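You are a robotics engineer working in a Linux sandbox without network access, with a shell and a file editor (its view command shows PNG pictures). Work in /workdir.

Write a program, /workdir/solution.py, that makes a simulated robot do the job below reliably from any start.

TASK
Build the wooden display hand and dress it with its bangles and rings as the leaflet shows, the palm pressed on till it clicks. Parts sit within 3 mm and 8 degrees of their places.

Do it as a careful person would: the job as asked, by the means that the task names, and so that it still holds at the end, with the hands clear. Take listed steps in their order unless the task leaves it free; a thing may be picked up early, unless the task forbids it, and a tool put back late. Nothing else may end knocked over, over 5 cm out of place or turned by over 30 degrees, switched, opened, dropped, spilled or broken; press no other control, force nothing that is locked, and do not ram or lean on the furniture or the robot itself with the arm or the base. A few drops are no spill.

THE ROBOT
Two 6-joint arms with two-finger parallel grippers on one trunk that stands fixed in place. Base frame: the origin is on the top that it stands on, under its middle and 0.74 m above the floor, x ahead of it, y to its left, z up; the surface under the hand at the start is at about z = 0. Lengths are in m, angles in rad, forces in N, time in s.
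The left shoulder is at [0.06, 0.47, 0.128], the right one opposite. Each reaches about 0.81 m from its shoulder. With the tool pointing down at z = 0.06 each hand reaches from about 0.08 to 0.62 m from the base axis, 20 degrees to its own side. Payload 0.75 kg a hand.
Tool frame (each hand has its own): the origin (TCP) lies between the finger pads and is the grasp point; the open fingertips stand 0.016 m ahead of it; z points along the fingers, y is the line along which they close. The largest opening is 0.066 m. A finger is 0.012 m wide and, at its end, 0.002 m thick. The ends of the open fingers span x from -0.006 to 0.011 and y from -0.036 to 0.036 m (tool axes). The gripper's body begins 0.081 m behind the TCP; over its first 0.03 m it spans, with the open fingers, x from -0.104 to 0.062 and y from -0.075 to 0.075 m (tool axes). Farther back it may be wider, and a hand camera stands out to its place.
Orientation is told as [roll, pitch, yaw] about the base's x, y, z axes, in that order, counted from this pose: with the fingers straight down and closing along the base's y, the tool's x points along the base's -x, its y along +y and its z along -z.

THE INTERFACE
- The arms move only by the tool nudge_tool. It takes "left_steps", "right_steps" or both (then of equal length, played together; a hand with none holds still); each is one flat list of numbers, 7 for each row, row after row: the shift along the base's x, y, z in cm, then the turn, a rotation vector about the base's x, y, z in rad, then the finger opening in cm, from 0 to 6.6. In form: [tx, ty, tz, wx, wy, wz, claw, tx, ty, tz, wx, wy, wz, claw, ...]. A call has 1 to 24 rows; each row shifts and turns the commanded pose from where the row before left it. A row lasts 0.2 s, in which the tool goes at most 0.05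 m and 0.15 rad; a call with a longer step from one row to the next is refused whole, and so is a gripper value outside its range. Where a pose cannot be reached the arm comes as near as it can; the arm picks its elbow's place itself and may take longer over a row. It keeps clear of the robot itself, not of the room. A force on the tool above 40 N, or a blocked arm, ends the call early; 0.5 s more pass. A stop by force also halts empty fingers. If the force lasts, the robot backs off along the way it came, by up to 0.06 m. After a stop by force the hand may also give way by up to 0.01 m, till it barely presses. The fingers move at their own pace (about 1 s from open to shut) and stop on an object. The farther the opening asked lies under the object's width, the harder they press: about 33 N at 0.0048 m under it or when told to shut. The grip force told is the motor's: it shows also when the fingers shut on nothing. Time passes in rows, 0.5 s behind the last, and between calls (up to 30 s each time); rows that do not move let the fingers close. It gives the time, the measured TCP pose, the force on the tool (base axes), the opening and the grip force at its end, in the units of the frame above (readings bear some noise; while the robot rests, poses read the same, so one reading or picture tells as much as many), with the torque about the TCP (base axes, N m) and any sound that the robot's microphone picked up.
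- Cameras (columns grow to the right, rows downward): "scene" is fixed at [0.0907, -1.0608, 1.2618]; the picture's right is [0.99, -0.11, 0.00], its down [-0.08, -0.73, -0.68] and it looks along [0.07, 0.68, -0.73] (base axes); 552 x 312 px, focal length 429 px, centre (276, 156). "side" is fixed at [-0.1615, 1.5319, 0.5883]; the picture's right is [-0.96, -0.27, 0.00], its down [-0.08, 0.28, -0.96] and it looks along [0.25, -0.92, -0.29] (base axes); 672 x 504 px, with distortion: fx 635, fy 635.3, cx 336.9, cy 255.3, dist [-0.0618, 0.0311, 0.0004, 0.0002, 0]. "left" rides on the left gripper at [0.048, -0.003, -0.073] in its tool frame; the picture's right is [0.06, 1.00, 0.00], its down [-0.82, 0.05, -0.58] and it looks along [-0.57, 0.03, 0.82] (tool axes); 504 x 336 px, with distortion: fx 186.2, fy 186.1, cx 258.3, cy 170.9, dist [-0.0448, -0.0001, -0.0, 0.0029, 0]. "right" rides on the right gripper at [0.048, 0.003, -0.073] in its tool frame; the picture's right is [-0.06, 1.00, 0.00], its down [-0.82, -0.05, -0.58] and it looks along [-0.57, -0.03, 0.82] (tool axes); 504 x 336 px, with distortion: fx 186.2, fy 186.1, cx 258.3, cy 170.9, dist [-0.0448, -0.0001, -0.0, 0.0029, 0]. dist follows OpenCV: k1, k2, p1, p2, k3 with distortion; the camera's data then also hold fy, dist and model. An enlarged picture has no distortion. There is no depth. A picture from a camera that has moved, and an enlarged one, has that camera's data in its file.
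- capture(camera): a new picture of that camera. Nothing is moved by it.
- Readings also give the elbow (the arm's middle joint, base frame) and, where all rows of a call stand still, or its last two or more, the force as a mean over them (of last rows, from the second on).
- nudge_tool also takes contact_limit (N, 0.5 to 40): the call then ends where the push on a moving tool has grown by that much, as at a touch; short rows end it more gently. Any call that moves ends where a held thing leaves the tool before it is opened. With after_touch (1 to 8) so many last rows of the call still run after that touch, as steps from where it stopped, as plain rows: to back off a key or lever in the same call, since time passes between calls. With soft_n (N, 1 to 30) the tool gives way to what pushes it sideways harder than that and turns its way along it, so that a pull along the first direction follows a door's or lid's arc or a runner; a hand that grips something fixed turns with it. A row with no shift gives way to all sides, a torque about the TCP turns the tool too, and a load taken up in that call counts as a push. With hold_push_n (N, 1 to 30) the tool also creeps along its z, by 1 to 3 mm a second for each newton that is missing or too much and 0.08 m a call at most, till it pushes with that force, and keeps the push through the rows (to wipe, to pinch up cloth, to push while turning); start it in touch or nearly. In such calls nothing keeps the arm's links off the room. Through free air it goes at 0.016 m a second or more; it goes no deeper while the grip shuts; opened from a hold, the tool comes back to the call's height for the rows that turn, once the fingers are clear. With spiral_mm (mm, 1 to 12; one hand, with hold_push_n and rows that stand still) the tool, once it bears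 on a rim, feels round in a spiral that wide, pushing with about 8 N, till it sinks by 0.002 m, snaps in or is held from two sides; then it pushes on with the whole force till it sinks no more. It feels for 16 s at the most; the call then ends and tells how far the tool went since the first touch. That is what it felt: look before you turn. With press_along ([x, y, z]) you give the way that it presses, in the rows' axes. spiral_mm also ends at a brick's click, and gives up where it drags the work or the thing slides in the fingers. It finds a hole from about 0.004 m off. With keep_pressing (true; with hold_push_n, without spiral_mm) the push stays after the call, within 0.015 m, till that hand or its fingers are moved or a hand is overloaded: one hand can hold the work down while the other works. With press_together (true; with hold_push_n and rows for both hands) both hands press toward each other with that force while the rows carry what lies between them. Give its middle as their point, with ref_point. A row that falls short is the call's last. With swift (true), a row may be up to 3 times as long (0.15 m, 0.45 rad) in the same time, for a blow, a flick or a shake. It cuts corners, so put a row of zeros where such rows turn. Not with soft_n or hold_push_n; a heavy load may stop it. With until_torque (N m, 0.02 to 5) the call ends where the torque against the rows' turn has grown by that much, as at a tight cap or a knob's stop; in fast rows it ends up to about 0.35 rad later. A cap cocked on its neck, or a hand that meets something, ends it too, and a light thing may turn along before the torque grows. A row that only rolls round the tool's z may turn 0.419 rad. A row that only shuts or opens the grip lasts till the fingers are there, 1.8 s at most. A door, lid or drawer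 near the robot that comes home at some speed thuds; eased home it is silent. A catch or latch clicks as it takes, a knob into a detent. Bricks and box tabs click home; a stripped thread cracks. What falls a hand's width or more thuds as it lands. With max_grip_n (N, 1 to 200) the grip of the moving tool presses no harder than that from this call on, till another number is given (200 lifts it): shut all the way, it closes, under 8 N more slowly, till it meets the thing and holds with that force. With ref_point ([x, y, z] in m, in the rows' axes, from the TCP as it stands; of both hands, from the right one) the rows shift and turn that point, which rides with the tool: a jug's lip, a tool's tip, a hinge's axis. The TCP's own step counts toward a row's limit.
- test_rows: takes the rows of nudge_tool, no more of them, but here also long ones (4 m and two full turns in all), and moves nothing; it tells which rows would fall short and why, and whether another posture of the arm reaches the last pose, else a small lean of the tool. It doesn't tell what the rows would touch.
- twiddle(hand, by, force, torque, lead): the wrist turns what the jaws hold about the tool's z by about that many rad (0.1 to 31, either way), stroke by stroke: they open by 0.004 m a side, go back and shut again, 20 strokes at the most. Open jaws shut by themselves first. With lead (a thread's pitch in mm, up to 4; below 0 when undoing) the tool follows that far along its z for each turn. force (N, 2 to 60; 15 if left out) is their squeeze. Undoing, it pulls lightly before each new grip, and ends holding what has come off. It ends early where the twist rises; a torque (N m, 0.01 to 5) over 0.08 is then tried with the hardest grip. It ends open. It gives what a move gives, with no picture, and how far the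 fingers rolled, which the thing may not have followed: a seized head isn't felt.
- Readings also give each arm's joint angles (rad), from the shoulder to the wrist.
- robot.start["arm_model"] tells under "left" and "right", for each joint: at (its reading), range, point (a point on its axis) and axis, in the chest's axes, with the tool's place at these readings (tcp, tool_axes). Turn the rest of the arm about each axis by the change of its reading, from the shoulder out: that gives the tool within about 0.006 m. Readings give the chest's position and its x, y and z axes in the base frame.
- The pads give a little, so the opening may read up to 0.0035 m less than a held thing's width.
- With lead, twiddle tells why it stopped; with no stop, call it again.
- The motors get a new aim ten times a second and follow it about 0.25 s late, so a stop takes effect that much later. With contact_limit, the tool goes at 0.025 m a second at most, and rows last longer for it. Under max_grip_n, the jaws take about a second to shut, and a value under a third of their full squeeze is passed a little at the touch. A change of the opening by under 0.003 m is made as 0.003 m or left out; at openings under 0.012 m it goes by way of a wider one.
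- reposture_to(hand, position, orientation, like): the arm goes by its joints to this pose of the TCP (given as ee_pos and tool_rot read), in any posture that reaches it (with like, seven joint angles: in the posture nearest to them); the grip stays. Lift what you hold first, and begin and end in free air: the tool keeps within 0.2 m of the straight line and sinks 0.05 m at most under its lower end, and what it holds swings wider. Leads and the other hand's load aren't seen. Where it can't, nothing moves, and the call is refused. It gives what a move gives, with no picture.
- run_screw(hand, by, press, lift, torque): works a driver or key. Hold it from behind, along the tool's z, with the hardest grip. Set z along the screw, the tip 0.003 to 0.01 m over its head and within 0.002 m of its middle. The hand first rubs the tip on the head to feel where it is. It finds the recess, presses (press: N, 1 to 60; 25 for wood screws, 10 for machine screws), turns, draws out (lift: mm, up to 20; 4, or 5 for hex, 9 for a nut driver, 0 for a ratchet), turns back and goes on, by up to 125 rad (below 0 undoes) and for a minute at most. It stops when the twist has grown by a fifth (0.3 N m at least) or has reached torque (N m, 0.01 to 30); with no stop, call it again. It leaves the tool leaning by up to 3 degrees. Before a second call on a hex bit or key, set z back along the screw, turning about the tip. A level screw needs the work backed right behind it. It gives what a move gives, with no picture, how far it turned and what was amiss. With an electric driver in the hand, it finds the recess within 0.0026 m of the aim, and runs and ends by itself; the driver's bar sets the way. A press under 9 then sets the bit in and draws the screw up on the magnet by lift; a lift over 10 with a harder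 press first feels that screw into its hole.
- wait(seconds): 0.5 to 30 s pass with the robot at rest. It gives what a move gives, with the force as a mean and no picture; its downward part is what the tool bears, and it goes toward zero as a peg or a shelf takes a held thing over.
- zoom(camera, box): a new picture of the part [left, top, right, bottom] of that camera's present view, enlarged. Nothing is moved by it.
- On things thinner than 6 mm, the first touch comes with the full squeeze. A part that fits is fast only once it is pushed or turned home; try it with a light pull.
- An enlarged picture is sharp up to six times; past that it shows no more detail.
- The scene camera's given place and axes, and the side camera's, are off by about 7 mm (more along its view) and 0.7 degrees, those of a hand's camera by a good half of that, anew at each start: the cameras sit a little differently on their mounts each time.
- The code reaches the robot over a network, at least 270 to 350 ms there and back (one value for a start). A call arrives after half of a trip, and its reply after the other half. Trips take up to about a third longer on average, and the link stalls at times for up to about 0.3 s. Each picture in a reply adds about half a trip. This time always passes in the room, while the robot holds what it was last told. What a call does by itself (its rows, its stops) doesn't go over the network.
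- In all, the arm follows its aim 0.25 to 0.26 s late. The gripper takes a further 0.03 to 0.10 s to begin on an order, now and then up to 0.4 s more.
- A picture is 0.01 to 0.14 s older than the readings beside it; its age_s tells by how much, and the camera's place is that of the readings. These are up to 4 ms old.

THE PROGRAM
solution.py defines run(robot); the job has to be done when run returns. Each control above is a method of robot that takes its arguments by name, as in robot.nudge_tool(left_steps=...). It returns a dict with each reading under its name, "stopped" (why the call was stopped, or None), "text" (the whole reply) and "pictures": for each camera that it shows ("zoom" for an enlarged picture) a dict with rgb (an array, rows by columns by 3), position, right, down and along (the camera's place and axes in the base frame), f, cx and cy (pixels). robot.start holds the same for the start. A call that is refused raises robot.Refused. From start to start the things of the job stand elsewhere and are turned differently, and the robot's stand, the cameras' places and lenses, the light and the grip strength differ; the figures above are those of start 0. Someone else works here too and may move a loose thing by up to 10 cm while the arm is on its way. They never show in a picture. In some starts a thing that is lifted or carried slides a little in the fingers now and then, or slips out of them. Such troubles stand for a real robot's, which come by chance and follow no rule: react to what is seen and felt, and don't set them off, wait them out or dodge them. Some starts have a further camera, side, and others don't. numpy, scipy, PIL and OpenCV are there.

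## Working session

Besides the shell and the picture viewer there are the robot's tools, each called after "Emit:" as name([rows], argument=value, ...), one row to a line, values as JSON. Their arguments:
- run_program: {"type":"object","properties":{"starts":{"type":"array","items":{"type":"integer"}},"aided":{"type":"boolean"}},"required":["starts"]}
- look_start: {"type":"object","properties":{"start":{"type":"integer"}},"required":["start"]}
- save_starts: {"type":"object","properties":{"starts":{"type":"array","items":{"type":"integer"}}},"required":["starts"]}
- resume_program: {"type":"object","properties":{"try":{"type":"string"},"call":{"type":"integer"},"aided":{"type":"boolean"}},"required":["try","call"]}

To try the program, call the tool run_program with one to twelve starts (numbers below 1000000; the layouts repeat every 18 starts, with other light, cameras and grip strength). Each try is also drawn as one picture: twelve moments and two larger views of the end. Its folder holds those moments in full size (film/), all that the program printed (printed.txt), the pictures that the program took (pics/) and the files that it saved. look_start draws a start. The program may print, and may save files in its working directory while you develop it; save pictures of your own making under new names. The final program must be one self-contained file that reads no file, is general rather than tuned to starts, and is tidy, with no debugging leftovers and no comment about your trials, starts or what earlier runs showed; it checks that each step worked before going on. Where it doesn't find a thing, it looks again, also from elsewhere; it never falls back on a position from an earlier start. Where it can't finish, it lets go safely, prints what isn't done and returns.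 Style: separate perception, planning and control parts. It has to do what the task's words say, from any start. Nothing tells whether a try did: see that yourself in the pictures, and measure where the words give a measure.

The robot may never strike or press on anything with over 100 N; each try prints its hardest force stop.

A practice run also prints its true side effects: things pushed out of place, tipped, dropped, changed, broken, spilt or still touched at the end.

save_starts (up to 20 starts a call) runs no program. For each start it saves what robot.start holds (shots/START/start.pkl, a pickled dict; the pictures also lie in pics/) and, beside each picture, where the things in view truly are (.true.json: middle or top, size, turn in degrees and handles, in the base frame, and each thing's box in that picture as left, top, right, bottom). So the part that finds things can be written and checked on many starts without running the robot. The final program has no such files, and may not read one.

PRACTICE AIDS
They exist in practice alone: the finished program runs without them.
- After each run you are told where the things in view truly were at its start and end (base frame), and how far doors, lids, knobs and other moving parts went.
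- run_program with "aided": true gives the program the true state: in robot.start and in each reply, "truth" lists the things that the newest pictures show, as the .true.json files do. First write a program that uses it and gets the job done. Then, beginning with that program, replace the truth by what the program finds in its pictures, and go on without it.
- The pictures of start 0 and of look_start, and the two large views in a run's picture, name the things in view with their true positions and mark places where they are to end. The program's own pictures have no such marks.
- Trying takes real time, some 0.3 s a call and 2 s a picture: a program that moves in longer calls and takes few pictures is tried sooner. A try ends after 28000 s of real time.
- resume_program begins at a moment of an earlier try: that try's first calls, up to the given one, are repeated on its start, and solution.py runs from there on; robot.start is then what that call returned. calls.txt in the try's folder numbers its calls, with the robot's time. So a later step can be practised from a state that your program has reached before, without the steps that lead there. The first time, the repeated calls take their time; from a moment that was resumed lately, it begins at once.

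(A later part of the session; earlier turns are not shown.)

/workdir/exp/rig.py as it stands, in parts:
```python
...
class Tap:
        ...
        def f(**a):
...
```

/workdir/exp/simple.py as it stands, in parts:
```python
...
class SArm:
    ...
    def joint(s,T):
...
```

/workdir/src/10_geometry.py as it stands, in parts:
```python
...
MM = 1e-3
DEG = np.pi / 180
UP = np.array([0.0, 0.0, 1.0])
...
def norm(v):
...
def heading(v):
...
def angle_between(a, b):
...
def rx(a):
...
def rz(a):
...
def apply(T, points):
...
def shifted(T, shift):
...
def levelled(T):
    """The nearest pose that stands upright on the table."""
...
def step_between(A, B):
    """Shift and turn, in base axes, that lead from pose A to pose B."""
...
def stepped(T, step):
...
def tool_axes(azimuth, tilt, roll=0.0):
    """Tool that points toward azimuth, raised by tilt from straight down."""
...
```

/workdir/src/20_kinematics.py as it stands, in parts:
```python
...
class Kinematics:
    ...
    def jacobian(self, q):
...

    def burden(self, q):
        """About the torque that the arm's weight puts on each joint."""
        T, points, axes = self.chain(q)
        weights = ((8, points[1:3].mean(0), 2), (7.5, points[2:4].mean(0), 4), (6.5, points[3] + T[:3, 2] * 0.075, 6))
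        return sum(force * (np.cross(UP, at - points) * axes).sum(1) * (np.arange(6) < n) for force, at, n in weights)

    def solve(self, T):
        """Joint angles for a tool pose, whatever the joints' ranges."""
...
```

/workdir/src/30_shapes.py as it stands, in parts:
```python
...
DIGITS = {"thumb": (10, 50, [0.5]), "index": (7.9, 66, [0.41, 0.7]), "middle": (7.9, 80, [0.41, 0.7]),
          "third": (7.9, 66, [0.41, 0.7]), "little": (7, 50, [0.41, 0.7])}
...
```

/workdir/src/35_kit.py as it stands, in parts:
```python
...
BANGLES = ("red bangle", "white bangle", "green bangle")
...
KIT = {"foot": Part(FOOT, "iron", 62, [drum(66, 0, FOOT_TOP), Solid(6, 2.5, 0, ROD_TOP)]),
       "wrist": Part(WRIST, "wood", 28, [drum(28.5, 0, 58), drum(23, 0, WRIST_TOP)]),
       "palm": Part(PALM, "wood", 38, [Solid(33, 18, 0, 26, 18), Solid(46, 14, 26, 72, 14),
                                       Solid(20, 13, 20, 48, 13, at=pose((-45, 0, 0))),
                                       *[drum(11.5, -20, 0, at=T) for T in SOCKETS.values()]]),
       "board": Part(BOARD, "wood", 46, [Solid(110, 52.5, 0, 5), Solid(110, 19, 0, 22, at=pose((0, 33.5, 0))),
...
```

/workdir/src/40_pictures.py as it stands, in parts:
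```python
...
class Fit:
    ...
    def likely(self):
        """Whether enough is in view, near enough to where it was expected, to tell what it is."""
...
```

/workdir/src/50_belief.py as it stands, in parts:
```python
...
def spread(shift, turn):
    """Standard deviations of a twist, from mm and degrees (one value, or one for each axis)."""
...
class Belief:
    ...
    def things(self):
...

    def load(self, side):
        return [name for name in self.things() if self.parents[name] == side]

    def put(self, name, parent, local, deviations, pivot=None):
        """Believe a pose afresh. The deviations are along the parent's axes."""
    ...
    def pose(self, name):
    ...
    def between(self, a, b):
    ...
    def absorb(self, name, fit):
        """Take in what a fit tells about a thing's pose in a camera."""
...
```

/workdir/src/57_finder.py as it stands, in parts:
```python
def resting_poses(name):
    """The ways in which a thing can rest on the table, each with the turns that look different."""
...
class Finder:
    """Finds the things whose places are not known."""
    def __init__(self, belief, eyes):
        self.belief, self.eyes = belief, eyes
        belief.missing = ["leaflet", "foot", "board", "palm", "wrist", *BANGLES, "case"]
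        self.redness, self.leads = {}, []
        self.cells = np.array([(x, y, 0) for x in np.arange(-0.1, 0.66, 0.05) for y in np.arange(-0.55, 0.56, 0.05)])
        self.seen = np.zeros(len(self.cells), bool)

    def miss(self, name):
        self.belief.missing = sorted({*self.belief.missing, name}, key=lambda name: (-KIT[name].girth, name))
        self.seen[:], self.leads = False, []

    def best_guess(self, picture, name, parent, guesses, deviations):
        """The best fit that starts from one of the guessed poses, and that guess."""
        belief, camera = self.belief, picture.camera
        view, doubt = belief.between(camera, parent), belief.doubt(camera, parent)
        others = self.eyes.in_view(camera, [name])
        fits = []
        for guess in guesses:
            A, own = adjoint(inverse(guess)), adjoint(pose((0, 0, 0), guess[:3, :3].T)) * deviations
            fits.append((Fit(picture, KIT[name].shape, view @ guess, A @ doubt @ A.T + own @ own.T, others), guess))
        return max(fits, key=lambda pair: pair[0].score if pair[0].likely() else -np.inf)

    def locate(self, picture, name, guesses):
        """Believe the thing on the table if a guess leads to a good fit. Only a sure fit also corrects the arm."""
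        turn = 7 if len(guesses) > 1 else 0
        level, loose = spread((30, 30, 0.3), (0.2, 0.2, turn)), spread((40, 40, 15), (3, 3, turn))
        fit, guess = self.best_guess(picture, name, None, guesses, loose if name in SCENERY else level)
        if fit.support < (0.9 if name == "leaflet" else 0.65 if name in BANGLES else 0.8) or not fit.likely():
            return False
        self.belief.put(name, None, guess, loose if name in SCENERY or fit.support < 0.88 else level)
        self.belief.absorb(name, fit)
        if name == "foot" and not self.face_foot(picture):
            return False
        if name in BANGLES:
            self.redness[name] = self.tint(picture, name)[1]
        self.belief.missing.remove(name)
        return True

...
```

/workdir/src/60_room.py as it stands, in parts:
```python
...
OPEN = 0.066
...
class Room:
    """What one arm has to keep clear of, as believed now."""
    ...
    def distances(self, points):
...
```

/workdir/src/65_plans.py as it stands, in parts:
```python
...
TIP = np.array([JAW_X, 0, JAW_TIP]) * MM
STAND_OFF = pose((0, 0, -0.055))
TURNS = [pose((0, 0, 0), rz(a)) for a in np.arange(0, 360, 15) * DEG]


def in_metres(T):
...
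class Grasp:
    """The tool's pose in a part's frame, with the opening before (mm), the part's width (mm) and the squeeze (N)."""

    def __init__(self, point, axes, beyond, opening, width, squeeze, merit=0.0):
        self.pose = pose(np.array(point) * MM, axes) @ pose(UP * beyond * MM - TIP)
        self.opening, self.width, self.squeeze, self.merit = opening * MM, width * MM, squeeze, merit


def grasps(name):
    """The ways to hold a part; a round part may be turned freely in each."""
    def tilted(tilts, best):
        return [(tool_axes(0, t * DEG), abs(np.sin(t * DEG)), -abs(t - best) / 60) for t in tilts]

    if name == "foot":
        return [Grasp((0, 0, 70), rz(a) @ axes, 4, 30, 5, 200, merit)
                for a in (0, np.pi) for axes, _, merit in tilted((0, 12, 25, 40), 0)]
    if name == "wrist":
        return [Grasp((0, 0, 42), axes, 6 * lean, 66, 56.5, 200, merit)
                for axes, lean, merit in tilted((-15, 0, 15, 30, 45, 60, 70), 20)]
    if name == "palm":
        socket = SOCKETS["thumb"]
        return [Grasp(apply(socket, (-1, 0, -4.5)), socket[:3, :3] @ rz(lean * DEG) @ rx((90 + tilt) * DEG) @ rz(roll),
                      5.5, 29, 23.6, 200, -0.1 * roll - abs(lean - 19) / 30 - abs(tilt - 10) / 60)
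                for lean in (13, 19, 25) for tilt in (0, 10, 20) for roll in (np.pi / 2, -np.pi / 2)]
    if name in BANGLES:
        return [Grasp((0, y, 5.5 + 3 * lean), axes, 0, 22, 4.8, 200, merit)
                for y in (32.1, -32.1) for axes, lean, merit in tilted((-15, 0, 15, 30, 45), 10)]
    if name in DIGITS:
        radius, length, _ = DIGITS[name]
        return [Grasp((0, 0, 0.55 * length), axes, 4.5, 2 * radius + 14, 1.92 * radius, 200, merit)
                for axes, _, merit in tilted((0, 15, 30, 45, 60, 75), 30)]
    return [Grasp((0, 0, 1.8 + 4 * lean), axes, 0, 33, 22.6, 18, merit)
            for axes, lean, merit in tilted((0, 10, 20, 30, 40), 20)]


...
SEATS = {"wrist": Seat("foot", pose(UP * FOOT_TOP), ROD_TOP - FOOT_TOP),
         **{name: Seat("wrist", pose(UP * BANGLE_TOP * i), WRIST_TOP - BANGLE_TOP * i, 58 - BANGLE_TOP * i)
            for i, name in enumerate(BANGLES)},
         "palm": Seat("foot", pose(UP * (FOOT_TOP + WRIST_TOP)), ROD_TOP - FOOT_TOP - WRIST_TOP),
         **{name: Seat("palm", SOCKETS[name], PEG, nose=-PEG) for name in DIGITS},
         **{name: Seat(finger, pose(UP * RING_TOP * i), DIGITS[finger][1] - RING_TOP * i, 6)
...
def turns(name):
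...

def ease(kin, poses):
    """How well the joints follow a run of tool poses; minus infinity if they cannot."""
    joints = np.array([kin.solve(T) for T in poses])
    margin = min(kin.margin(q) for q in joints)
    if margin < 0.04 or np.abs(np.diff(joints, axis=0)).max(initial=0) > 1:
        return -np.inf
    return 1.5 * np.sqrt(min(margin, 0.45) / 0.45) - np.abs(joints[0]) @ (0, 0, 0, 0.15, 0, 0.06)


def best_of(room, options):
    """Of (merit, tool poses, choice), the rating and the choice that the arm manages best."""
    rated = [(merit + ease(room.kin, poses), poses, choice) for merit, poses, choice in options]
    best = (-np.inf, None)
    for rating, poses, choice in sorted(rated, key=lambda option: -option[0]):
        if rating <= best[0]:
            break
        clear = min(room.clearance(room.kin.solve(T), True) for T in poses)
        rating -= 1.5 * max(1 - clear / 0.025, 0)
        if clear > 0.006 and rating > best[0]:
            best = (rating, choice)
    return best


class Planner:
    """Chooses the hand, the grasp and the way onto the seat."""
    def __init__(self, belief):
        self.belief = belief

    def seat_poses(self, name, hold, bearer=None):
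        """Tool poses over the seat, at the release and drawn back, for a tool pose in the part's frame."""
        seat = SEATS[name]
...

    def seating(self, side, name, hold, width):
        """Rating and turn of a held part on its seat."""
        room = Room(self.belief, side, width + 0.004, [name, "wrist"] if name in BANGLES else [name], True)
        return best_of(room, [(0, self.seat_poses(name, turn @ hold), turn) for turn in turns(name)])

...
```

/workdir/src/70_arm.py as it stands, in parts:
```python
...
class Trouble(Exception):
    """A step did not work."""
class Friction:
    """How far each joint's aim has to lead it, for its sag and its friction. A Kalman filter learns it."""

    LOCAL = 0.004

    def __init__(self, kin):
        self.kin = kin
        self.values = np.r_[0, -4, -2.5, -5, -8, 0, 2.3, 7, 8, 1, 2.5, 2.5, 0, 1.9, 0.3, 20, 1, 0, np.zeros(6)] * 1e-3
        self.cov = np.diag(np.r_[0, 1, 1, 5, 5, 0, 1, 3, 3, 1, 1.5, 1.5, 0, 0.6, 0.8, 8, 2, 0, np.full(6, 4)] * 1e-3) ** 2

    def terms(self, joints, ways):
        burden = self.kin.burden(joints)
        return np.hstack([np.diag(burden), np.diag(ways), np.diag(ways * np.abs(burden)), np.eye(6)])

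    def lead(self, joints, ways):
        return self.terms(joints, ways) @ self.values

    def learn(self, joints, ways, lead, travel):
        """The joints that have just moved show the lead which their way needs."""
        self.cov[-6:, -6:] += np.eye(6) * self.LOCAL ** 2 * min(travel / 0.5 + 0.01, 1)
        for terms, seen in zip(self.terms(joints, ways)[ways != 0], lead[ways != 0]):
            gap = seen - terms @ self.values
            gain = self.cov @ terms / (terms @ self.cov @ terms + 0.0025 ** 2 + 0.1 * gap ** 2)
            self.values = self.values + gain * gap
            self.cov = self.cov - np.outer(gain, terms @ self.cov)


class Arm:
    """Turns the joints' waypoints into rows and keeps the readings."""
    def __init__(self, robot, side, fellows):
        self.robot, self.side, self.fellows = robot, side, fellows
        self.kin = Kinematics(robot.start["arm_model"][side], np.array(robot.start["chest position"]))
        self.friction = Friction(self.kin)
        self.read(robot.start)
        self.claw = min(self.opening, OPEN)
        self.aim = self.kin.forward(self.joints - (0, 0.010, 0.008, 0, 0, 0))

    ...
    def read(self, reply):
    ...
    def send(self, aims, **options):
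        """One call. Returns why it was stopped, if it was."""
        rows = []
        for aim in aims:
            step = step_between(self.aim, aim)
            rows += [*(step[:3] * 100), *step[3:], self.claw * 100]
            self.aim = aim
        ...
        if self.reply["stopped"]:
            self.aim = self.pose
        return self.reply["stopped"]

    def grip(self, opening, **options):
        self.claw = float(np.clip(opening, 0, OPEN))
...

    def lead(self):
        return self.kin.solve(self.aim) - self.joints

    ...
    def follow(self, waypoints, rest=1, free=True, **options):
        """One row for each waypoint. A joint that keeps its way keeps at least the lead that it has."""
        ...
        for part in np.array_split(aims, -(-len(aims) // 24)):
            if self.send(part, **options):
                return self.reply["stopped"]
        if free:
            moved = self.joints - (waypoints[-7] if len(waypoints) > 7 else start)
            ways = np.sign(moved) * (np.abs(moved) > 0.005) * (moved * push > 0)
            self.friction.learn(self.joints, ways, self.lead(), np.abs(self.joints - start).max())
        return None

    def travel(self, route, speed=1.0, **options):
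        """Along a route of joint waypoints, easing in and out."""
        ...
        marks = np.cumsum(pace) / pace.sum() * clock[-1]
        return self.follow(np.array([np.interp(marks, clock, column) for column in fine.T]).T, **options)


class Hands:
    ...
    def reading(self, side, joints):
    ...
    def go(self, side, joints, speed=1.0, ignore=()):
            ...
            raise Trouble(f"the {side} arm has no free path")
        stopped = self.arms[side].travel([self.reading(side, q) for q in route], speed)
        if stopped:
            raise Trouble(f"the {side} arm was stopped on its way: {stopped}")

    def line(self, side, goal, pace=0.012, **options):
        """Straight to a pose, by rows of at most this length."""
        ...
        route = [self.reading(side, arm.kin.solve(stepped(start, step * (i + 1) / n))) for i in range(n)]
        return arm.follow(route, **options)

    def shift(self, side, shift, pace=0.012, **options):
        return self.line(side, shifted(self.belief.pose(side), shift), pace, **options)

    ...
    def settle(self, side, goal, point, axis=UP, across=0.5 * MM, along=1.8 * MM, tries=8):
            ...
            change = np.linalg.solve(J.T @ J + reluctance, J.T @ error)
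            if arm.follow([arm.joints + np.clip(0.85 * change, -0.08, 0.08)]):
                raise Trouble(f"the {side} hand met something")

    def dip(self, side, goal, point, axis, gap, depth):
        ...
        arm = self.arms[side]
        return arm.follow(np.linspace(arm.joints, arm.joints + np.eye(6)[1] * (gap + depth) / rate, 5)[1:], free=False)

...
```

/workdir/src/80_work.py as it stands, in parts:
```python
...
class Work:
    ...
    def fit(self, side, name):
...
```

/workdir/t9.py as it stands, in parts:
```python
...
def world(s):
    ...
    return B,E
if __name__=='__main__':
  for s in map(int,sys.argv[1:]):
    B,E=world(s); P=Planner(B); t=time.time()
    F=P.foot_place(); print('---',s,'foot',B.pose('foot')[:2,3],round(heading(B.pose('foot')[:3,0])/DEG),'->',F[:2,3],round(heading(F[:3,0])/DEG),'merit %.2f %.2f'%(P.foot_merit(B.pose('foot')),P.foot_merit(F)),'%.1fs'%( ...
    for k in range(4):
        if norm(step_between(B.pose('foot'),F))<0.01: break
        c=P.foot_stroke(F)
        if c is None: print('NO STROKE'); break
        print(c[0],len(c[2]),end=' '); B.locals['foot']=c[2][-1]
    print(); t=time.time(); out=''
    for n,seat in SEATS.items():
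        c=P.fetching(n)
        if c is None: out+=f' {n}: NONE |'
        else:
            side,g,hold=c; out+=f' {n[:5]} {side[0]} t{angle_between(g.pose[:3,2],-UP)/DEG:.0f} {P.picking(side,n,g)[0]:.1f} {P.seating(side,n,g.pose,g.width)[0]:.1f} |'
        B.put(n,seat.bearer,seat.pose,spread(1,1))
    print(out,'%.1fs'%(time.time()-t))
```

View /workdir/tmp/m.png

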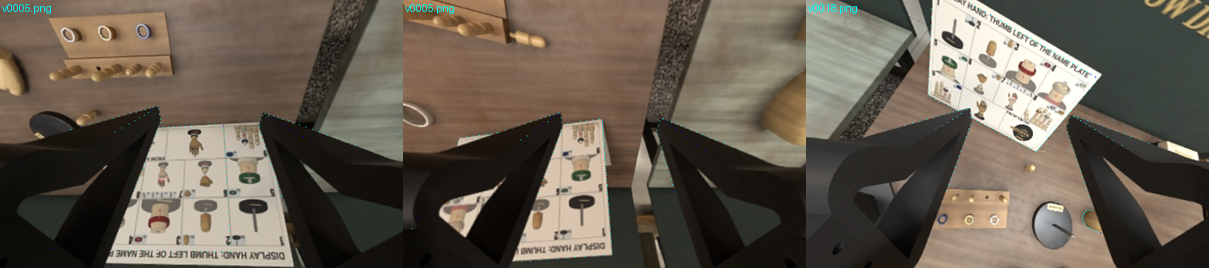

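```bash
cd /workdir && python3 - <<'EOF'
s=open('src/57_finder.py').read()
s=s.replace('''        if fit.support < (0.9 if name == "leaflet" else 0.65 if name in BANGLES else 0.8) or not fit.likely():
            return False
''','''        if not fit.likely() or fit.support < (0.65 if name in BANGLES else 0.8):
            return False
        if name == "leaflet" and (fit.support < 0.9 or fit.share < 0.75):
            return False
''')
s=s.replace('''    def best_guess(''','''    def next_target(self, around):
        """Where to look next: at the unseen table around a point, then at patches that could not be made out."""
        unseen = self.cells[~self.seen]
        if len(unseen):
            target = unseen[((cdist(unseen, unseen) < 0.12) @ np.exp(-norm(unseen - around) / 0.12)).argmax()]
            self.seen |= norm(self.cells - target) < 0.06
            return target
        for name, spot in self.leads:
            if name in self.belief.missing and all(norm(spot - other) > 0.06 for other in self.followed):
                self.followed.append(spot)
                return spot if len(self.followed) < 6 else None
        return None

    def best_guess(''',1)
s=s.replace('self.redness, self.leads = {}, []','self.redness, self.leads, self.followed = {}, [], []')
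s=s.replace('''        self.seen[:], self.leads = False, []
''','''        self.start_over()

    def start_over(self):
        self.seen[:], self.leads, self.followed = False, [], []
''')
s=s.replace('''        self.belief.absorb(name, fit)
        if name == "foot" and not''','''        self.belief.absorb(name, fit)
        if name == "foot" and not''')
open('src/57_finder.py','w').write(s)

s=open('src/20_kinematics.py').read()
s=s.replace('''    def burden(self, q):
        """About the torque that the arm's weight puts on each joint."""''','''    def burden(self, q, load=0.0):
        """About the torque that the arm's weight and its load put on each joint."""''')
s=s.replace('''(7.5, points[2:4].mean(0), 4), (6.5, points[3] + T[:3, 2] * 0.075, 6))''','''(7.5, points[2:4].mean(0), 4),
                   (6.5, points[3] + T[:3, 2] * 0.075, 6), (load, T[:3, 3], 6))''')
open('src/20_kinematics.py','w').write(s)

s=open('src/70_arm.py').read()
a=s.index('    LOCAL = 0.004'); b=s.index('    def lead(self, joints, ways)')
s=s[:a]+'''    LOCAL = 0.004

    def __init__(self, kin):
        self.kin, self.load = kin, 0.0
        self.values = np.r_[0, -4, -2.5, -5, -8, 0, 2.3, 7, 8, 1, 2.5, 2.5, 0, 1.9, 0.3, 20, 1, 0, np.zeros(12)] * 1e-3
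        self.cov = np.diag(np.r_[0, 1, 1, 5, 5, 0, 1, 3, 3, 1, 1.5, 1.5, 0, 0.6, 0.8, 8, 2, 0,
                                 np.full(6, 1), np.full(6, 4)] * 1e-3) ** 2

    def terms(self, joints, ways):
        """Sag, friction, friction under load, an error of the aim itself, and what holds near this posture alone."""
        burden, J = self.kin.burden(joints, self.load), self.kin.jacobian(joints)
        return np.hstack([np.diag(burden), np.diag(ways), np.diag(ways * np.abs(burden)),
                          np.linalg.solve(J.T @ J + 1e-4 * np.eye(6), J.T), np.eye(6)])

    def doubt_aim(self):
        self.values[18:24] = self.cov[18:24] = self.cov[:, 18:24] = 0
        self.cov[18:24, 18:24] = np.diag(spread(8, 1)) ** 2

'''+s[b:]
s=s.replace('''            self.aim = self.pose
''','''            self.aim = self.pose
            self.friction.doubt_aim()
        self.clicks += "snap" in str(self.reply.get("heard")) or "click" in str(self.reply.get("heard"))
''')
s=s.replace('''        self.claw = min(self.opening, OPEN)
''','''        self.claw, self.clicks = min(self.opening, OPEN), 0
''')
s=s.replace('''    def lead(self):
''','''    def holds(self):
        return self.claw == 0 and self.opening > 1.2 * MM

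    def lead(self):
''')
s=s.replace('''            if self.send(part, **options):
                return self.reply["stopped"]
''','''            if self.send(part, **options):
                raise Trouble(f"the {self.side} arm was stopped: {self.reply['stopped']}")
''').replace('''np.abs(self.joints - start).max())
        return None
''','''np.abs(self.joints - start).max())
''')
s=s.replace('        return self.follow(np.array','        self.follow(np.array')
s=s.replace('''        stopped = self.arms[side].travel([self.reading(side, q) for q in route], speed)
        if stopped:
            raise Trouble(f"the {side} arm was stopped on its way: {stopped}")
''','''        self.arms[side].travel([self.reading(side, q) for q in route], speed)
''')
s=s.replace('        return arm.follow(route, **options)','        arm.follow(route, **options)').replace('        return self.line(side','        self.line(side').replace('        return arm.follow(np.linspace','        arm.follow(np.linspace')
s=s.replace('''            if arm.follow([arm.joints + np.clip(0.85 * change, -0.08, 0.08)]):
                raise Trouble(f"the {side} hand met something")
''','''            arm.follow([arm.joints + np.clip(0.85 * change, -0.08, 0.08)])
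''')
open('src/70_arm.py','w').write(s)

s=open('src/65_plans.py').read()
s=s.replace('''    if name == "foot":
        return [Grasp((0, 0, 70), rz(a) @ axes, 4, 30, 5, 200, merit)
                for a in (0, np.pi) for axes, _, merit in tilted((0, 12, 25, 40), 0)]
''','''    if name == "foot":
        return [Grasp((0, 0, z), rz(a) @ axes, 8, 30, 5, 200, merit - z / 100)
                for z in (48, 108) for a in (0, np.pi) for axes, _, merit in tilted((0, 12, 25, 40), 10)]
''')
s=s.replace('''rz(lean * DEG) @ rx((90 + tilt) * DEG) @ rz(roll),
                      5.5, 29, 23.6, 200, -0.1 * roll - abs(lean - 19) / 30 - abs(tilt - 10) / 60)
                for lean in (13, 19, 25) for tilt in (0, 10, 20) for roll in (np.pi / 2, -np.pi / 2)]''','''rz(face * lean * DEG) @ rx(face * (90 + tilt) * DEG) @ rz(face * roll),
                      5.5, 29, 23.6, 200, -0.1 * roll - abs(lean - 19) / 30 - abs(tilt - 10) / 60)
                for face in (1, -1) for lean in (13, 19, 25) for tilt in (0, 10, 20) for roll in (np.pi / 2, -np.pi / 2)]''')
s=s.replace('''def ease(kin, poses):''','''def ease(kin, poses, spare):''').replace('if margin < 0.04 or','if margin < spare or')
s=s.replace('''def best_of(room, options):
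    """Of (merit, tool poses, choice), the rating and the choice that the arm manages best."""
    rated = [(merit + ease(room.kin, poses), poses''','''def best_of(room, options, spare=0.04):
    """Of (merit, tool poses, choice), the rating and the choice that the arm manages best."""
    rated = [(merit + ease(room.kin, poses, spare), poses''').replace('if clear > 0.006 and','if clear > min(0.006, spare) and')
a=s.index('    def seating('); 
s=s[:a]+'''    def seating(self, side, name, hold, width, spare):
        """Rating and turn of a held part on its seat."""
        room = Room(self.belief, side, width + 0.004, [name, "wrist"] if name in BANGLES else [name], True)
        return best_of(room, [(0, self.seat_poses(name, turn @ hold), turn) for turn in turns(name)], spare)

    def picking(self, side, name, grasp, spare):
        """Rating and tool pose, in the part's frame, for taking it from where it is."""
        options, part = [], self.belief.pose(name)
        for turn in turns(name):
            T = part @ turn @ grasp.pose
            misses = sum(norm(step_between(T, other) * (20, 20, 20, 1, 1, 1)) < 0.3 for other in self.failed)
            if T[2, 2] < 0:
                options.append((grasp.merit - 0.3 * misses, [T @ STAND_OFF, T, shifted(T, UP * 0.05)], turn @ grasp.pose))
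        return best_of(Room(self.belief, side, grasp.opening, [name], True), options, spare)

    def fetching(self, name):
        """Rating, and the side, grasp and tool pose in the part's frame that serve best for taking and seating."""
        best, choice = -np.inf, None
        for spare in (0.1, 0.03):
            for side in self.belief.arms:
                for grasp in sorted(grasps(name), key=lambda grasp: -grasp.merit):
                    rating, hold = self.picking(side, name, grasp, spare) if grasp.merit + 3 > best else (-np.inf, None)
                    if rating + 1.5 > best:
                        rating += self.seating(side, name, grasp.pose, grasp.width, spare)[0]
                        if rating > best:
                            best, choice = rating, (side, grasp, hold)
            if choice:
                break
        return best, choice

    def pressing(self, name, point):
        """Side and tool pose, in the part's frame, that set the shut fingertips on a point of it."""
        choices = []
        for side in self.belief.arms:
            options = []
            for tilt in (0, 12, 24, 36):
                for turn in TURNS:
                    hold = pose(point, turn[:3, :3] @ tool_axes(0, tilt * DEG)) @ pose(-TIP)
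                    poses = [self.belief.pose(name) @ shifted(hold, UP * h) for h in (0.04, 0.004)]
                    options.append((-tilt / 60, poses, (side, hold)))
            choices.append(best_of(Room(self.belief, side, 0.0, [name], True), options))
        return max(choices, key=lambda choice: choice[0])[1]

    def laying(self, side, name):
        """A tool pose that lays the held part on a free spot of the table."""
        room, hold = Room(self.belief, side, None, [name], True), self.belief.between(name, side)
        spots = PLACES[room.distances(PLACES) > KIT[name].shape.radius + 0.03]
        spots = spots[np.argsort(np.abs(norm(spots - room.kin.shoulder) - 0.38))[:40:5]]
        rests = list(resting_poses(name))
        rests = rests[1][::2] if name in DIGITS else rests[0] + rests[1] if name == "palm" else rests[0]
        poses = [shifted(rest @ turn @ hold, spot - apply(rest, KIT[name].shape.middle) * (1, 1, 0))
                 for spot in spots for rest in rests for turn in turns(name)]
        return best_of(room, [(0, [shifted(T, UP * 0.05), T, T @ STAND_OFF], T) for T in poses if T[2, 2] < -0.2], 0.0)[1]


class FootPlanner:
    """Chooses where the foot should stand for the arms to reach all seats, and the strokes that slide it there."""

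    def __init__(self, belief):
        self.belief = belief

    @staticmethod
    def way(start, goal, n=8):
        step = step_between(start, goal)
        return [stepped(start, step * share) for share in np.linspace(0, 1, n + 1)]

    def holds(self, name):
        """Arm, tool pose in the part's frame and rating of the best few ways to take a part."""
        planner = Planner(self.belief)
        holds = [(arm.kin, grasp.pose, planner.picking(side, name, grasp, 0.1)[0])
                 for side, arm in self.belief.arms.items() for grasp in grasps(name)]
        return sorted(holds, key=lambda hold: -hold[2])

    def rehearse(self, foot):
        """Rating of the hardest steps if the foot stands like this."""
        belief = copy(self.belief)
        belief.locals, belief.parents = {**belief.locals, "foot": foot}, dict(belief.parents)
        ratings = []
        for name, seat in SEATS.items():
            if belief.parents[name] != seat.bearer and name in ("wrist", "palm", "thumb", "little", "blue ring"):
                ratings.append(max(Planner(belief).fetching(name)[0], -3))
            belief.locals[name], belief.parents[name] = seat.pose, seat.bearer
        return min(ratings) + np.mean(ratings)

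    def place(self):
        """Where the foot serves best, of the places that it can be slid to."""
        start, planner = levelled(self.belief.pose("foot")), Planner(self.belief)
        room = Room(self.belief, "left", None, ["foot", *self.belief.resting_on("foot")], True)
        palm_holds = [hold for hold in self.holds("palm")[:14:2] if np.isfinite(hold[2])]
        options = []
        for spot in [start[:3, 3], *PLACES[np.abs(PLACES[:, 1]) < 0.16]]:
            gaps = room.distances(np.linspace(start[:3, 3], spot, 20) + UP * 0.004) - 0.066
            if gaps.min() < min(gaps[0], 0.022) - 0.002:
                continue
            reach = 5 * max(spot[0] - 0.28, 0) + 6 * max(0.21 - spot[0], 0) + 5 * max(abs(spot[1] - 0.03) - 0.04, 0)
            for turn in TURNS:
                goal = pose(spot, turn[:3, :3] @ start[:3, :3])
                effort = step_between(start, goal)
                effort = 1.5 * norm(effort[:3]) + 0.08 * norm(effort[3:]) + 0.3
                palm = max([rating + ease(kin, planner.seat_poses("palm", hold, goal), 0.1)
                            for kin, hold, rating in palm_holds], default=-np.inf)
                options.append((palm - reach - effort - 10 * max(0.04 - gaps[-1], 0), effort, goal))
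        tried = [(self.rehearse(start), start)]
        for _, effort, goal in sorted(options, key=lambda option: -option[0]):
            if len(tried) < 4 and all(norm(step_between(goal, T) * (8, 8, 0, 0, 0, 1)) > 0.45 for _, T in tried[1:]):
                tried.append((self.rehearse(goal) - effort, goal))
        return max(tried, key=lambda pair: pair[0])[1]

    def stroke(self, goal):
        """Side, grasp and the foot's poses for the stroke that gets it farthest toward its place."""
        way = self.way(levelled(self.belief.pose("foot")), goal)
        choices = []
        for side in self.belief.arms:
            options = []
            for grasp in grasps("foot"):
                for n in range(2, len(way) + 1):
                    poses = [T @ grasp.pose for T in way[:n]]
                    options.append((grasp.merit + 0.3 * n, [poses[0] @ grasp.back, *poses, poses[-1] @ grasp.back],
                                    (side, grasp, way[:n])))
            choices.append(best_of(Room(self.belief, side, 0.03, ["foot"], True), options, 0.08))
        return max(choices, key=lambda choice: choice[0])[1]


'''
s=s.replace('''        self.belief = belief

    def seat_poses''','''        self.belief = belief
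        self.failed = []

    def seat_poses''')
s=s.replace('''for a in np.arange(0, 360, 15) * DEG]
''','''for a in np.arange(0, 360, 15) * DEG]
PLACES = np.array([(x, y, 0) for x in np.arange(0.16, 0.45, 0.04) for y in np.arange(-0.44, 0.45, 0.04)])
''',1)
s=s.replace('squeeze, merit=0.0):','squeeze, merit, back=STAND_OFF):').replace('''width * MM, squeeze, merit
''','''width * MM, squeeze, merit
        self.back = back
''').replace('merit - z / 100)','merit - z / 100, pose(-UP * (150 - z) * MM))')
open('src/65_plans.py','w').write(s)
s=open('src/50_belief.py').read()
s=s.replace('''    def load(self, side):
        return [name for name in self.things() if self.parents[name] == side]
''','''    def bearers(self, name):
        """All that a thing rests on or hangs from, the lowest first."""
        parent = self.parents.get(name)
        return [] if parent is None else [*self.bearers(parent), parent]

    def resting_on(self, bearer):
        return [name for name in self.things() if bearer in self.bearers(name)]
''')
open('src/50_belief.py','w').write(s)
s=open('t9.py').read()
s=s[:s.index("if __name__")]+'''if __name__=='__main__':
  for s in map(int,sys.argv[1:]):
    B,E=world(s); P=Planner(B); FP=FootPlanner(B); t=time.time(); f=lambda T:f"{(T[:2,3]*100).round().astype(int)} {heading(T[:3,0])/DEG:.0f}"
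    F=FP.place(); out=f"{s}: {f(B.pose('foot'))} -> {f(F)} {time.time()-t:.0f}s "
    for k in range(4):
        if norm(step_between(B.pose('foot'),F))<0.01: break
        c=FP.stroke(F)
        if c is None: out+='NO STROKE'; break
        out+=f'{c[0][0]}{len(c[2])}/{angle_between(c[1].pose[:3,2],-UP)/DEG:.0f} '; B.locals['foot']=c[2][-1]
    t=time.time(); out+='|'
    for n,seat in SEATS.items():
        r,c=P.fetching(n)
        out+=f' {n[:2]}:'+('NONE' if c is None else f'{c[0][0]}{angle_between(c[1].pose[:3,2],-UP)/DEG:.0f}/{r:.1f}')
        B.put(n,seat.bearer,seat.pose,spread(1,1))
    print(out,'%.0fs'%(time.time()-t),flush=True)
'''
open('t9.py','w').write(s)
EOF
export OMP_NUM_THREADS=1 OPENBLAS_NUM_THREADS=1; (python3 t9.py 0 1 2 3 4 5 6 7 8 > tmp/a.txt 2>&1 & python3 t9.py 9 10 11 12 13 14 15 16 17 > tmp/b.txt 2>&1; wait); cat tmp/a.txt tmp/b.txt
```

```text
0: [31  2] 60 -> [28  4] 180 2s l9/12 | wr:l15/2.9 re:r15/2.7 wh:r15/2.7 gr:r15/2.6 pa:r86/2.5 th:l30/2.8 in:l30/2.8 mi:l30/2.7 th:l30/2.7 li:l30/2.7 go:l30/1.5 si:l20/2.5 bl:l20/2.5 2s
1: [35  4] 15 -> [28  4] 105 2s l9/0 | wr:l15/2.9 re:r15/2.6 wh:r15/2.6 gr:r15/2.7 pa:r86/2.2 th:l45/2.3 in:l30/2.8 mi:l30/2.8 th:l30/2.8 li:l30/2.8 go:l20/1.7 si:l20/2.8 bl:l20/2.8 1s
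2: [ 25 -14] 120 -> [ 28 -12] 180 3s r9/12 | wr:r30/2.7 re:r15/2.6 wh:r15/2.5 gr:r15/2.5 pa:r95/2.3 th:r15/2.3 in:l45/2.4 mi:r30/2.9 th:r30/2.8 li:r30/2.5 go:r30/1.8 si:r20/2.8 bl:r20/2.9 2s
3: [14  8] -85 -> [16  8] 170 2s l9/12 | wr:r15/2.8 re:r15/2.5 wh:l15/2.7 gr:r15/2.5 pa:r86/2.4 th:l30/2.8 in:l30/2.8 mi:l30/2.7 th:l30/2.7 li:l30/2.7 go:l30/2.2 si:l20/2.7 bl:l20/2.7 2s
4: [28 14] 26 -> [28  8] 176 3s l9/12 | wr:l15/2.7 re:r15/2.4 wh:r15/2.5 gr:r15/2.5 pa:r86/2.4 th:l30/2.8 in:l30/2.8 mi:l30/2.7 th:l30/2.7 li:l30/2.7 go:l30/1.8 si:l20/2.7 bl:l20/2.7 1s
5: [18 -6] 97 -> [18 -6] 97 3s | wr:r15/2.9 re:r15/2.6 wh:r15/2.6 gr:r15/2.7 pa:r86/2.2 th:r30/2.8 in:l30/2.6 mi:l30/2.8 th:l30/2.8 li:l30/2.8 go:l40/1.6 si:l30/2.6 bl:l30/2.6 2s
6: [18 -3] -89 -> [20  0] -179 4s l9/12 | wr:r45/2.1 re:r15/2.5 wh:r15/2.5 gr:r15/2.7 pa:r86/2.5 th:l30/2.8 in:l30/2.8 mi:l30/2.7 th:l30/2.7 li:l30/2.7 go:l30/2.0 si:l30/2.1 bl:l30/2.1 2s
7: [19 -6] -91 -> [20 -4] 89 3s r7/0 r9/12 | wr:r15/2.9 re:r15/2.6 wh:r15/2.8 gr:r15/2.6 pa:r86/2.1 th:r15/2.2 in:l30/2.8 mi:l30/2.9 th:l30/2.9 li:l30/2.8 go:l30/1.6 si:l20/2.7 bl:l20/2.7 1s
8: [27 -2] 114 -> [27 -2] 114 2s | wr:r15/2.9 re:r15/2.6 wh:r15/2.6 gr:r15/2.7 pa:r86/2.1 th:r30/2.8 in:l30/2.8 mi:l30/2.8 th:l30/2.8 li:l30/2.8 go:l40/1.6 si:l20/2.7 bl:l20/2.7 1s
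9: [44 -1] 18 -> [44  0] 93 3s r9/25 | wr:r30/2.6 re:r30/2.3 wh:r30/2.3 gr:r15/2.4 pa:r86/2.1 th:r45/2.2 in:l45/2.5 mi:l45/2.5 th:l45/2.5 li:l30/2.8 go:NONE si:l40/1.8 bl:l40/1.8 2s
10: [25 -8] -135 -> [24 -4] -165 3s r9/12 | wr:r15/2.9 re:r15/2.6 wh:r15/2.5 gr:r15/2.7 pa:r86/2.5 th:l30/2.8 in:l30/2.8 mi:r45/2.4 th:r30/2.9 li:l30/2.4 go:l40/1.6 si:r40/2.1 bl:r30/2.6 2s
11: [ 40 -10] -102 -> [36 -8] -177 3s r9/12 | wr:r15/2.7 re:r15/2.5 wh:r15/2.6 gr:r15/2.6 pa:r95/2.1 th:r45/2.5 in:l45/2.4 mi:r30/2.5 th:r30/2.9 li:l45/2.3 go:r40/1.4 si:r30/2.7 bl:r20/2.9 2s
12: [39  2] 146 -> [39  2] 146 3s | wr:r30/2.7 re:r15/2.3 wh:r15/2.2 gr:r15/2.4 pa:r86/2.4 th:l60/1.8 in:l30/2.6 mi:l30/2.8 th:l30/2.8 li:l30/2.8 go:l40/1.5 si:l30/2.6 bl:l30/2.6 2s
13: [ 22 -15] 1 -> [24 -8] -164 3s r9/12 | wr:r15/2.9 re:r15/2.6 wh:r15/2.7 gr:r15/2.6 pa:r95/2.2 th:l60/1.6 in:l30/2.7 mi:r30/2.8 th:r30/2.9 li:r45/2.3 go:l40/1.3 si:r30/2.5 bl:r20/2.9 2s
14: [22 -6] -165 -> [20  0] -180 3s r9/12 | wr:r15/2.9 re:r15/2.6 wh:r15/2.5 gr:r15/2.7 pa:r86/2.5 th:r30/2.8 in:l30/2.8 mi:l30/2.7 th:l30/2.8 li:l30/2.7 go:l30/2.0 si:l30/2.2 bl:l30/2.2 2s
15: [16  4] 7 -> [20  4] 172 2s l9/12 | wr:l15/2.9 re:r15/2.5 wh:l15/2.7 gr:r15/2.7 pa:r86/2.4 th:l30/2.8 in:l30/2.8 mi:l30/2.7 th:l30/2.7 li:l30/2.7 go:l30/2.0 si:l20/2.6 bl:l20/2.6 2s
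16: [40 -5] 14 -> [28 -8] 164 3s r9/12 | wr:r15/2.8 re:r15/2.6 wh:r15/2.5 gr:r15/2.5 pa:r95/2.3 th:r30/2.8 in:l45/2.5 mi:l45/2.4 th:r30/2.5 li:l30/2.7 go:NONE si:r40/2.0 bl:r30/2.4 2s
17: [35  4] -96 -> [32  4] 159 2s l9/0 | wr:l15/2.9 re:r15/2.5 wh:l15/2.6 gr:r15/2.6 pa:r86/2.1 th:r30/2.6 in:l30/2.8 mi:l30/2.8 th:l30/2.8 li:l30/2.8 go:l30/1.6 si:l20/2.8 bl:l20/2.8 1s
```

```bash
cd /workdir && python3 - <<'EOF'
s=open('src/65_plans.py').read()
s=s.replace('("wrist", "palm", "thumb", "little", "blue ring")','("wrist", "palm", "thumb", "gold ring", "blue ring")').replace('len(tried) < 4','len(tried) < 8').replace('tilted((0, 10, 20, 30, 40), 20)','tilted((0, 10, 20, 30, 40, 50, 60), 20)')
s=s.replace('''        return min(ratings) + np.mean(ratings)''','''        return min(ratings) / 2 + np.mean(ratings)''')
open('src/65_plans.py','w').write(s)
EOF
export OMP_NUM_THREADS=1 OPENBLAS_NUM_THREADS=1; (python3 t9.py 0 1 2 3 4 5 6 7 8 > tmp/a.txt 2>&1 & python3 t9.py 9 10 11 12 13 14 15 16 17 > tmp/b.txt 2>&1; wait); cat tmp/a.txt tmp/b.txt | sed -E 's/ (wr|re|wh|gr|in|mi|li|si):[^ ]+//g'
```

```text
0: [31  2] 60 -> [31  2] 150 6s l9/12 | pa:r86/2.4 th:r30/2.8 th:l30/2.8 go:l30/1.6 bl:l20/2.7 1s
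1: [35  4] 15 -> [28  4] 105 5s l9/0 | pa:r86/2.2 th:l45/2.3 th:l30/2.8 go:l20/1.7 bl:l20/2.8 1s
2: [ 25 -14] 120 -> [ 28 -12] 150 7s r9/12 | pa:r98/2.2 th:r30/2.7 th:r30/2.7 go:r30/2.3 bl:r20/2.5 3s
3: [14  8] -85 -> [14  8] -85 5s | pa:l77/1.6 th:l15/2.7 th:l15/2.3 go:l20/2.8 bl:l10/2.6 2s
4: [28 14] 26 -> [24  4] -169 6s l9/12 | pa:r86/2.4 th:l30/2.7 th:l30/2.7 go:l30/2.2 bl:l20/2.3 2s
5: [18 -6] 97 -> [18 -6] 97 6s | pa:r86/2.2 th:r30/2.8 th:l30/2.8 go:r50/1.7 bl:l30/2.6 2s
6: [18 -3] -89 -> [16  4] -149 8s l9/12 | pa:r86/2.6 th:l30/2.8 th:l30/2.5 go:l20/2.7 bl:l10/2.1 3s
7: [19 -6] -91 -> [16  0] -151 5s l9/12 | pa:r86/2.1 th:l30/2.7 th:r30/2.8 go:l20/2.6 bl:r20/2.0 2s
8: [27 -2] 114 -> [27 -2] 114 5s | pa:r86/2.1 th:r30/2.8 th:l30/2.8 go:l40/1.6 bl:l20/2.7 1s
9: [44 -1] 18 -> [44  4] 138 6s r6/25 l9/25 | pa:r86/2.1 th:r60/1.4 th:l30/2.8 go:l40/1.5 bl:l30/2.5 2s
10: [25 -8] -135 -> [20  0] -150 6s r9/12 | pa:r86/2.5 th:l30/2.8 th:r30/3.0 go:l30/2.5 bl:r30/2.6 2s
11: [ 40 -10] -102 -> [32 -4] 153 6s r9/12 | pa:r95/2.0 th:r30/2.8 th:l30/2.8 go:r30/2.0 bl:l40/2.3 2s
12: [39  2] 146 -> [39  2] 146 6s | pa:r86/2.4 th:l60/1.8 th:l30/2.8 go:l40/1.5 bl:l30/2.6 2s
13: [ 22 -15] 1 -> [20 -4] -164 6s r9/12 | pa:r95/2.2 th:l60/1.6 th:r30/2.7 go:l30/2.1 bl:r20/2.8 2s
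14: [22 -6] -165 -> [16  4] -150 7s r9/12 | pa:r86/2.6 th:r45/2.5 th:r30/2.9 go:l20/2.7 bl:r30/2.5 2s
15: [16  4] 7 -> [16  0] -143 5s l9/12 | pa:r86/2.5 th:l30/2.7 th:r45/2.1 go:l20/2.7 bl:l30/2.1 2s
16: [40 -5] 14 -> [36  0] 149 6s r7/12 l9/12 | pa:r95/2.2 th:r30/2.8 th:l30/2.8 go:l40/1.5 bl:l30/2.5 2s
17: [35  4] -96 -> [28  4] -171 5s l9/12 | pa:r86/2.2 th:l30/2.6 th:l30/2.7 go:l30/2.1 bl:l20/2.3 2s
```

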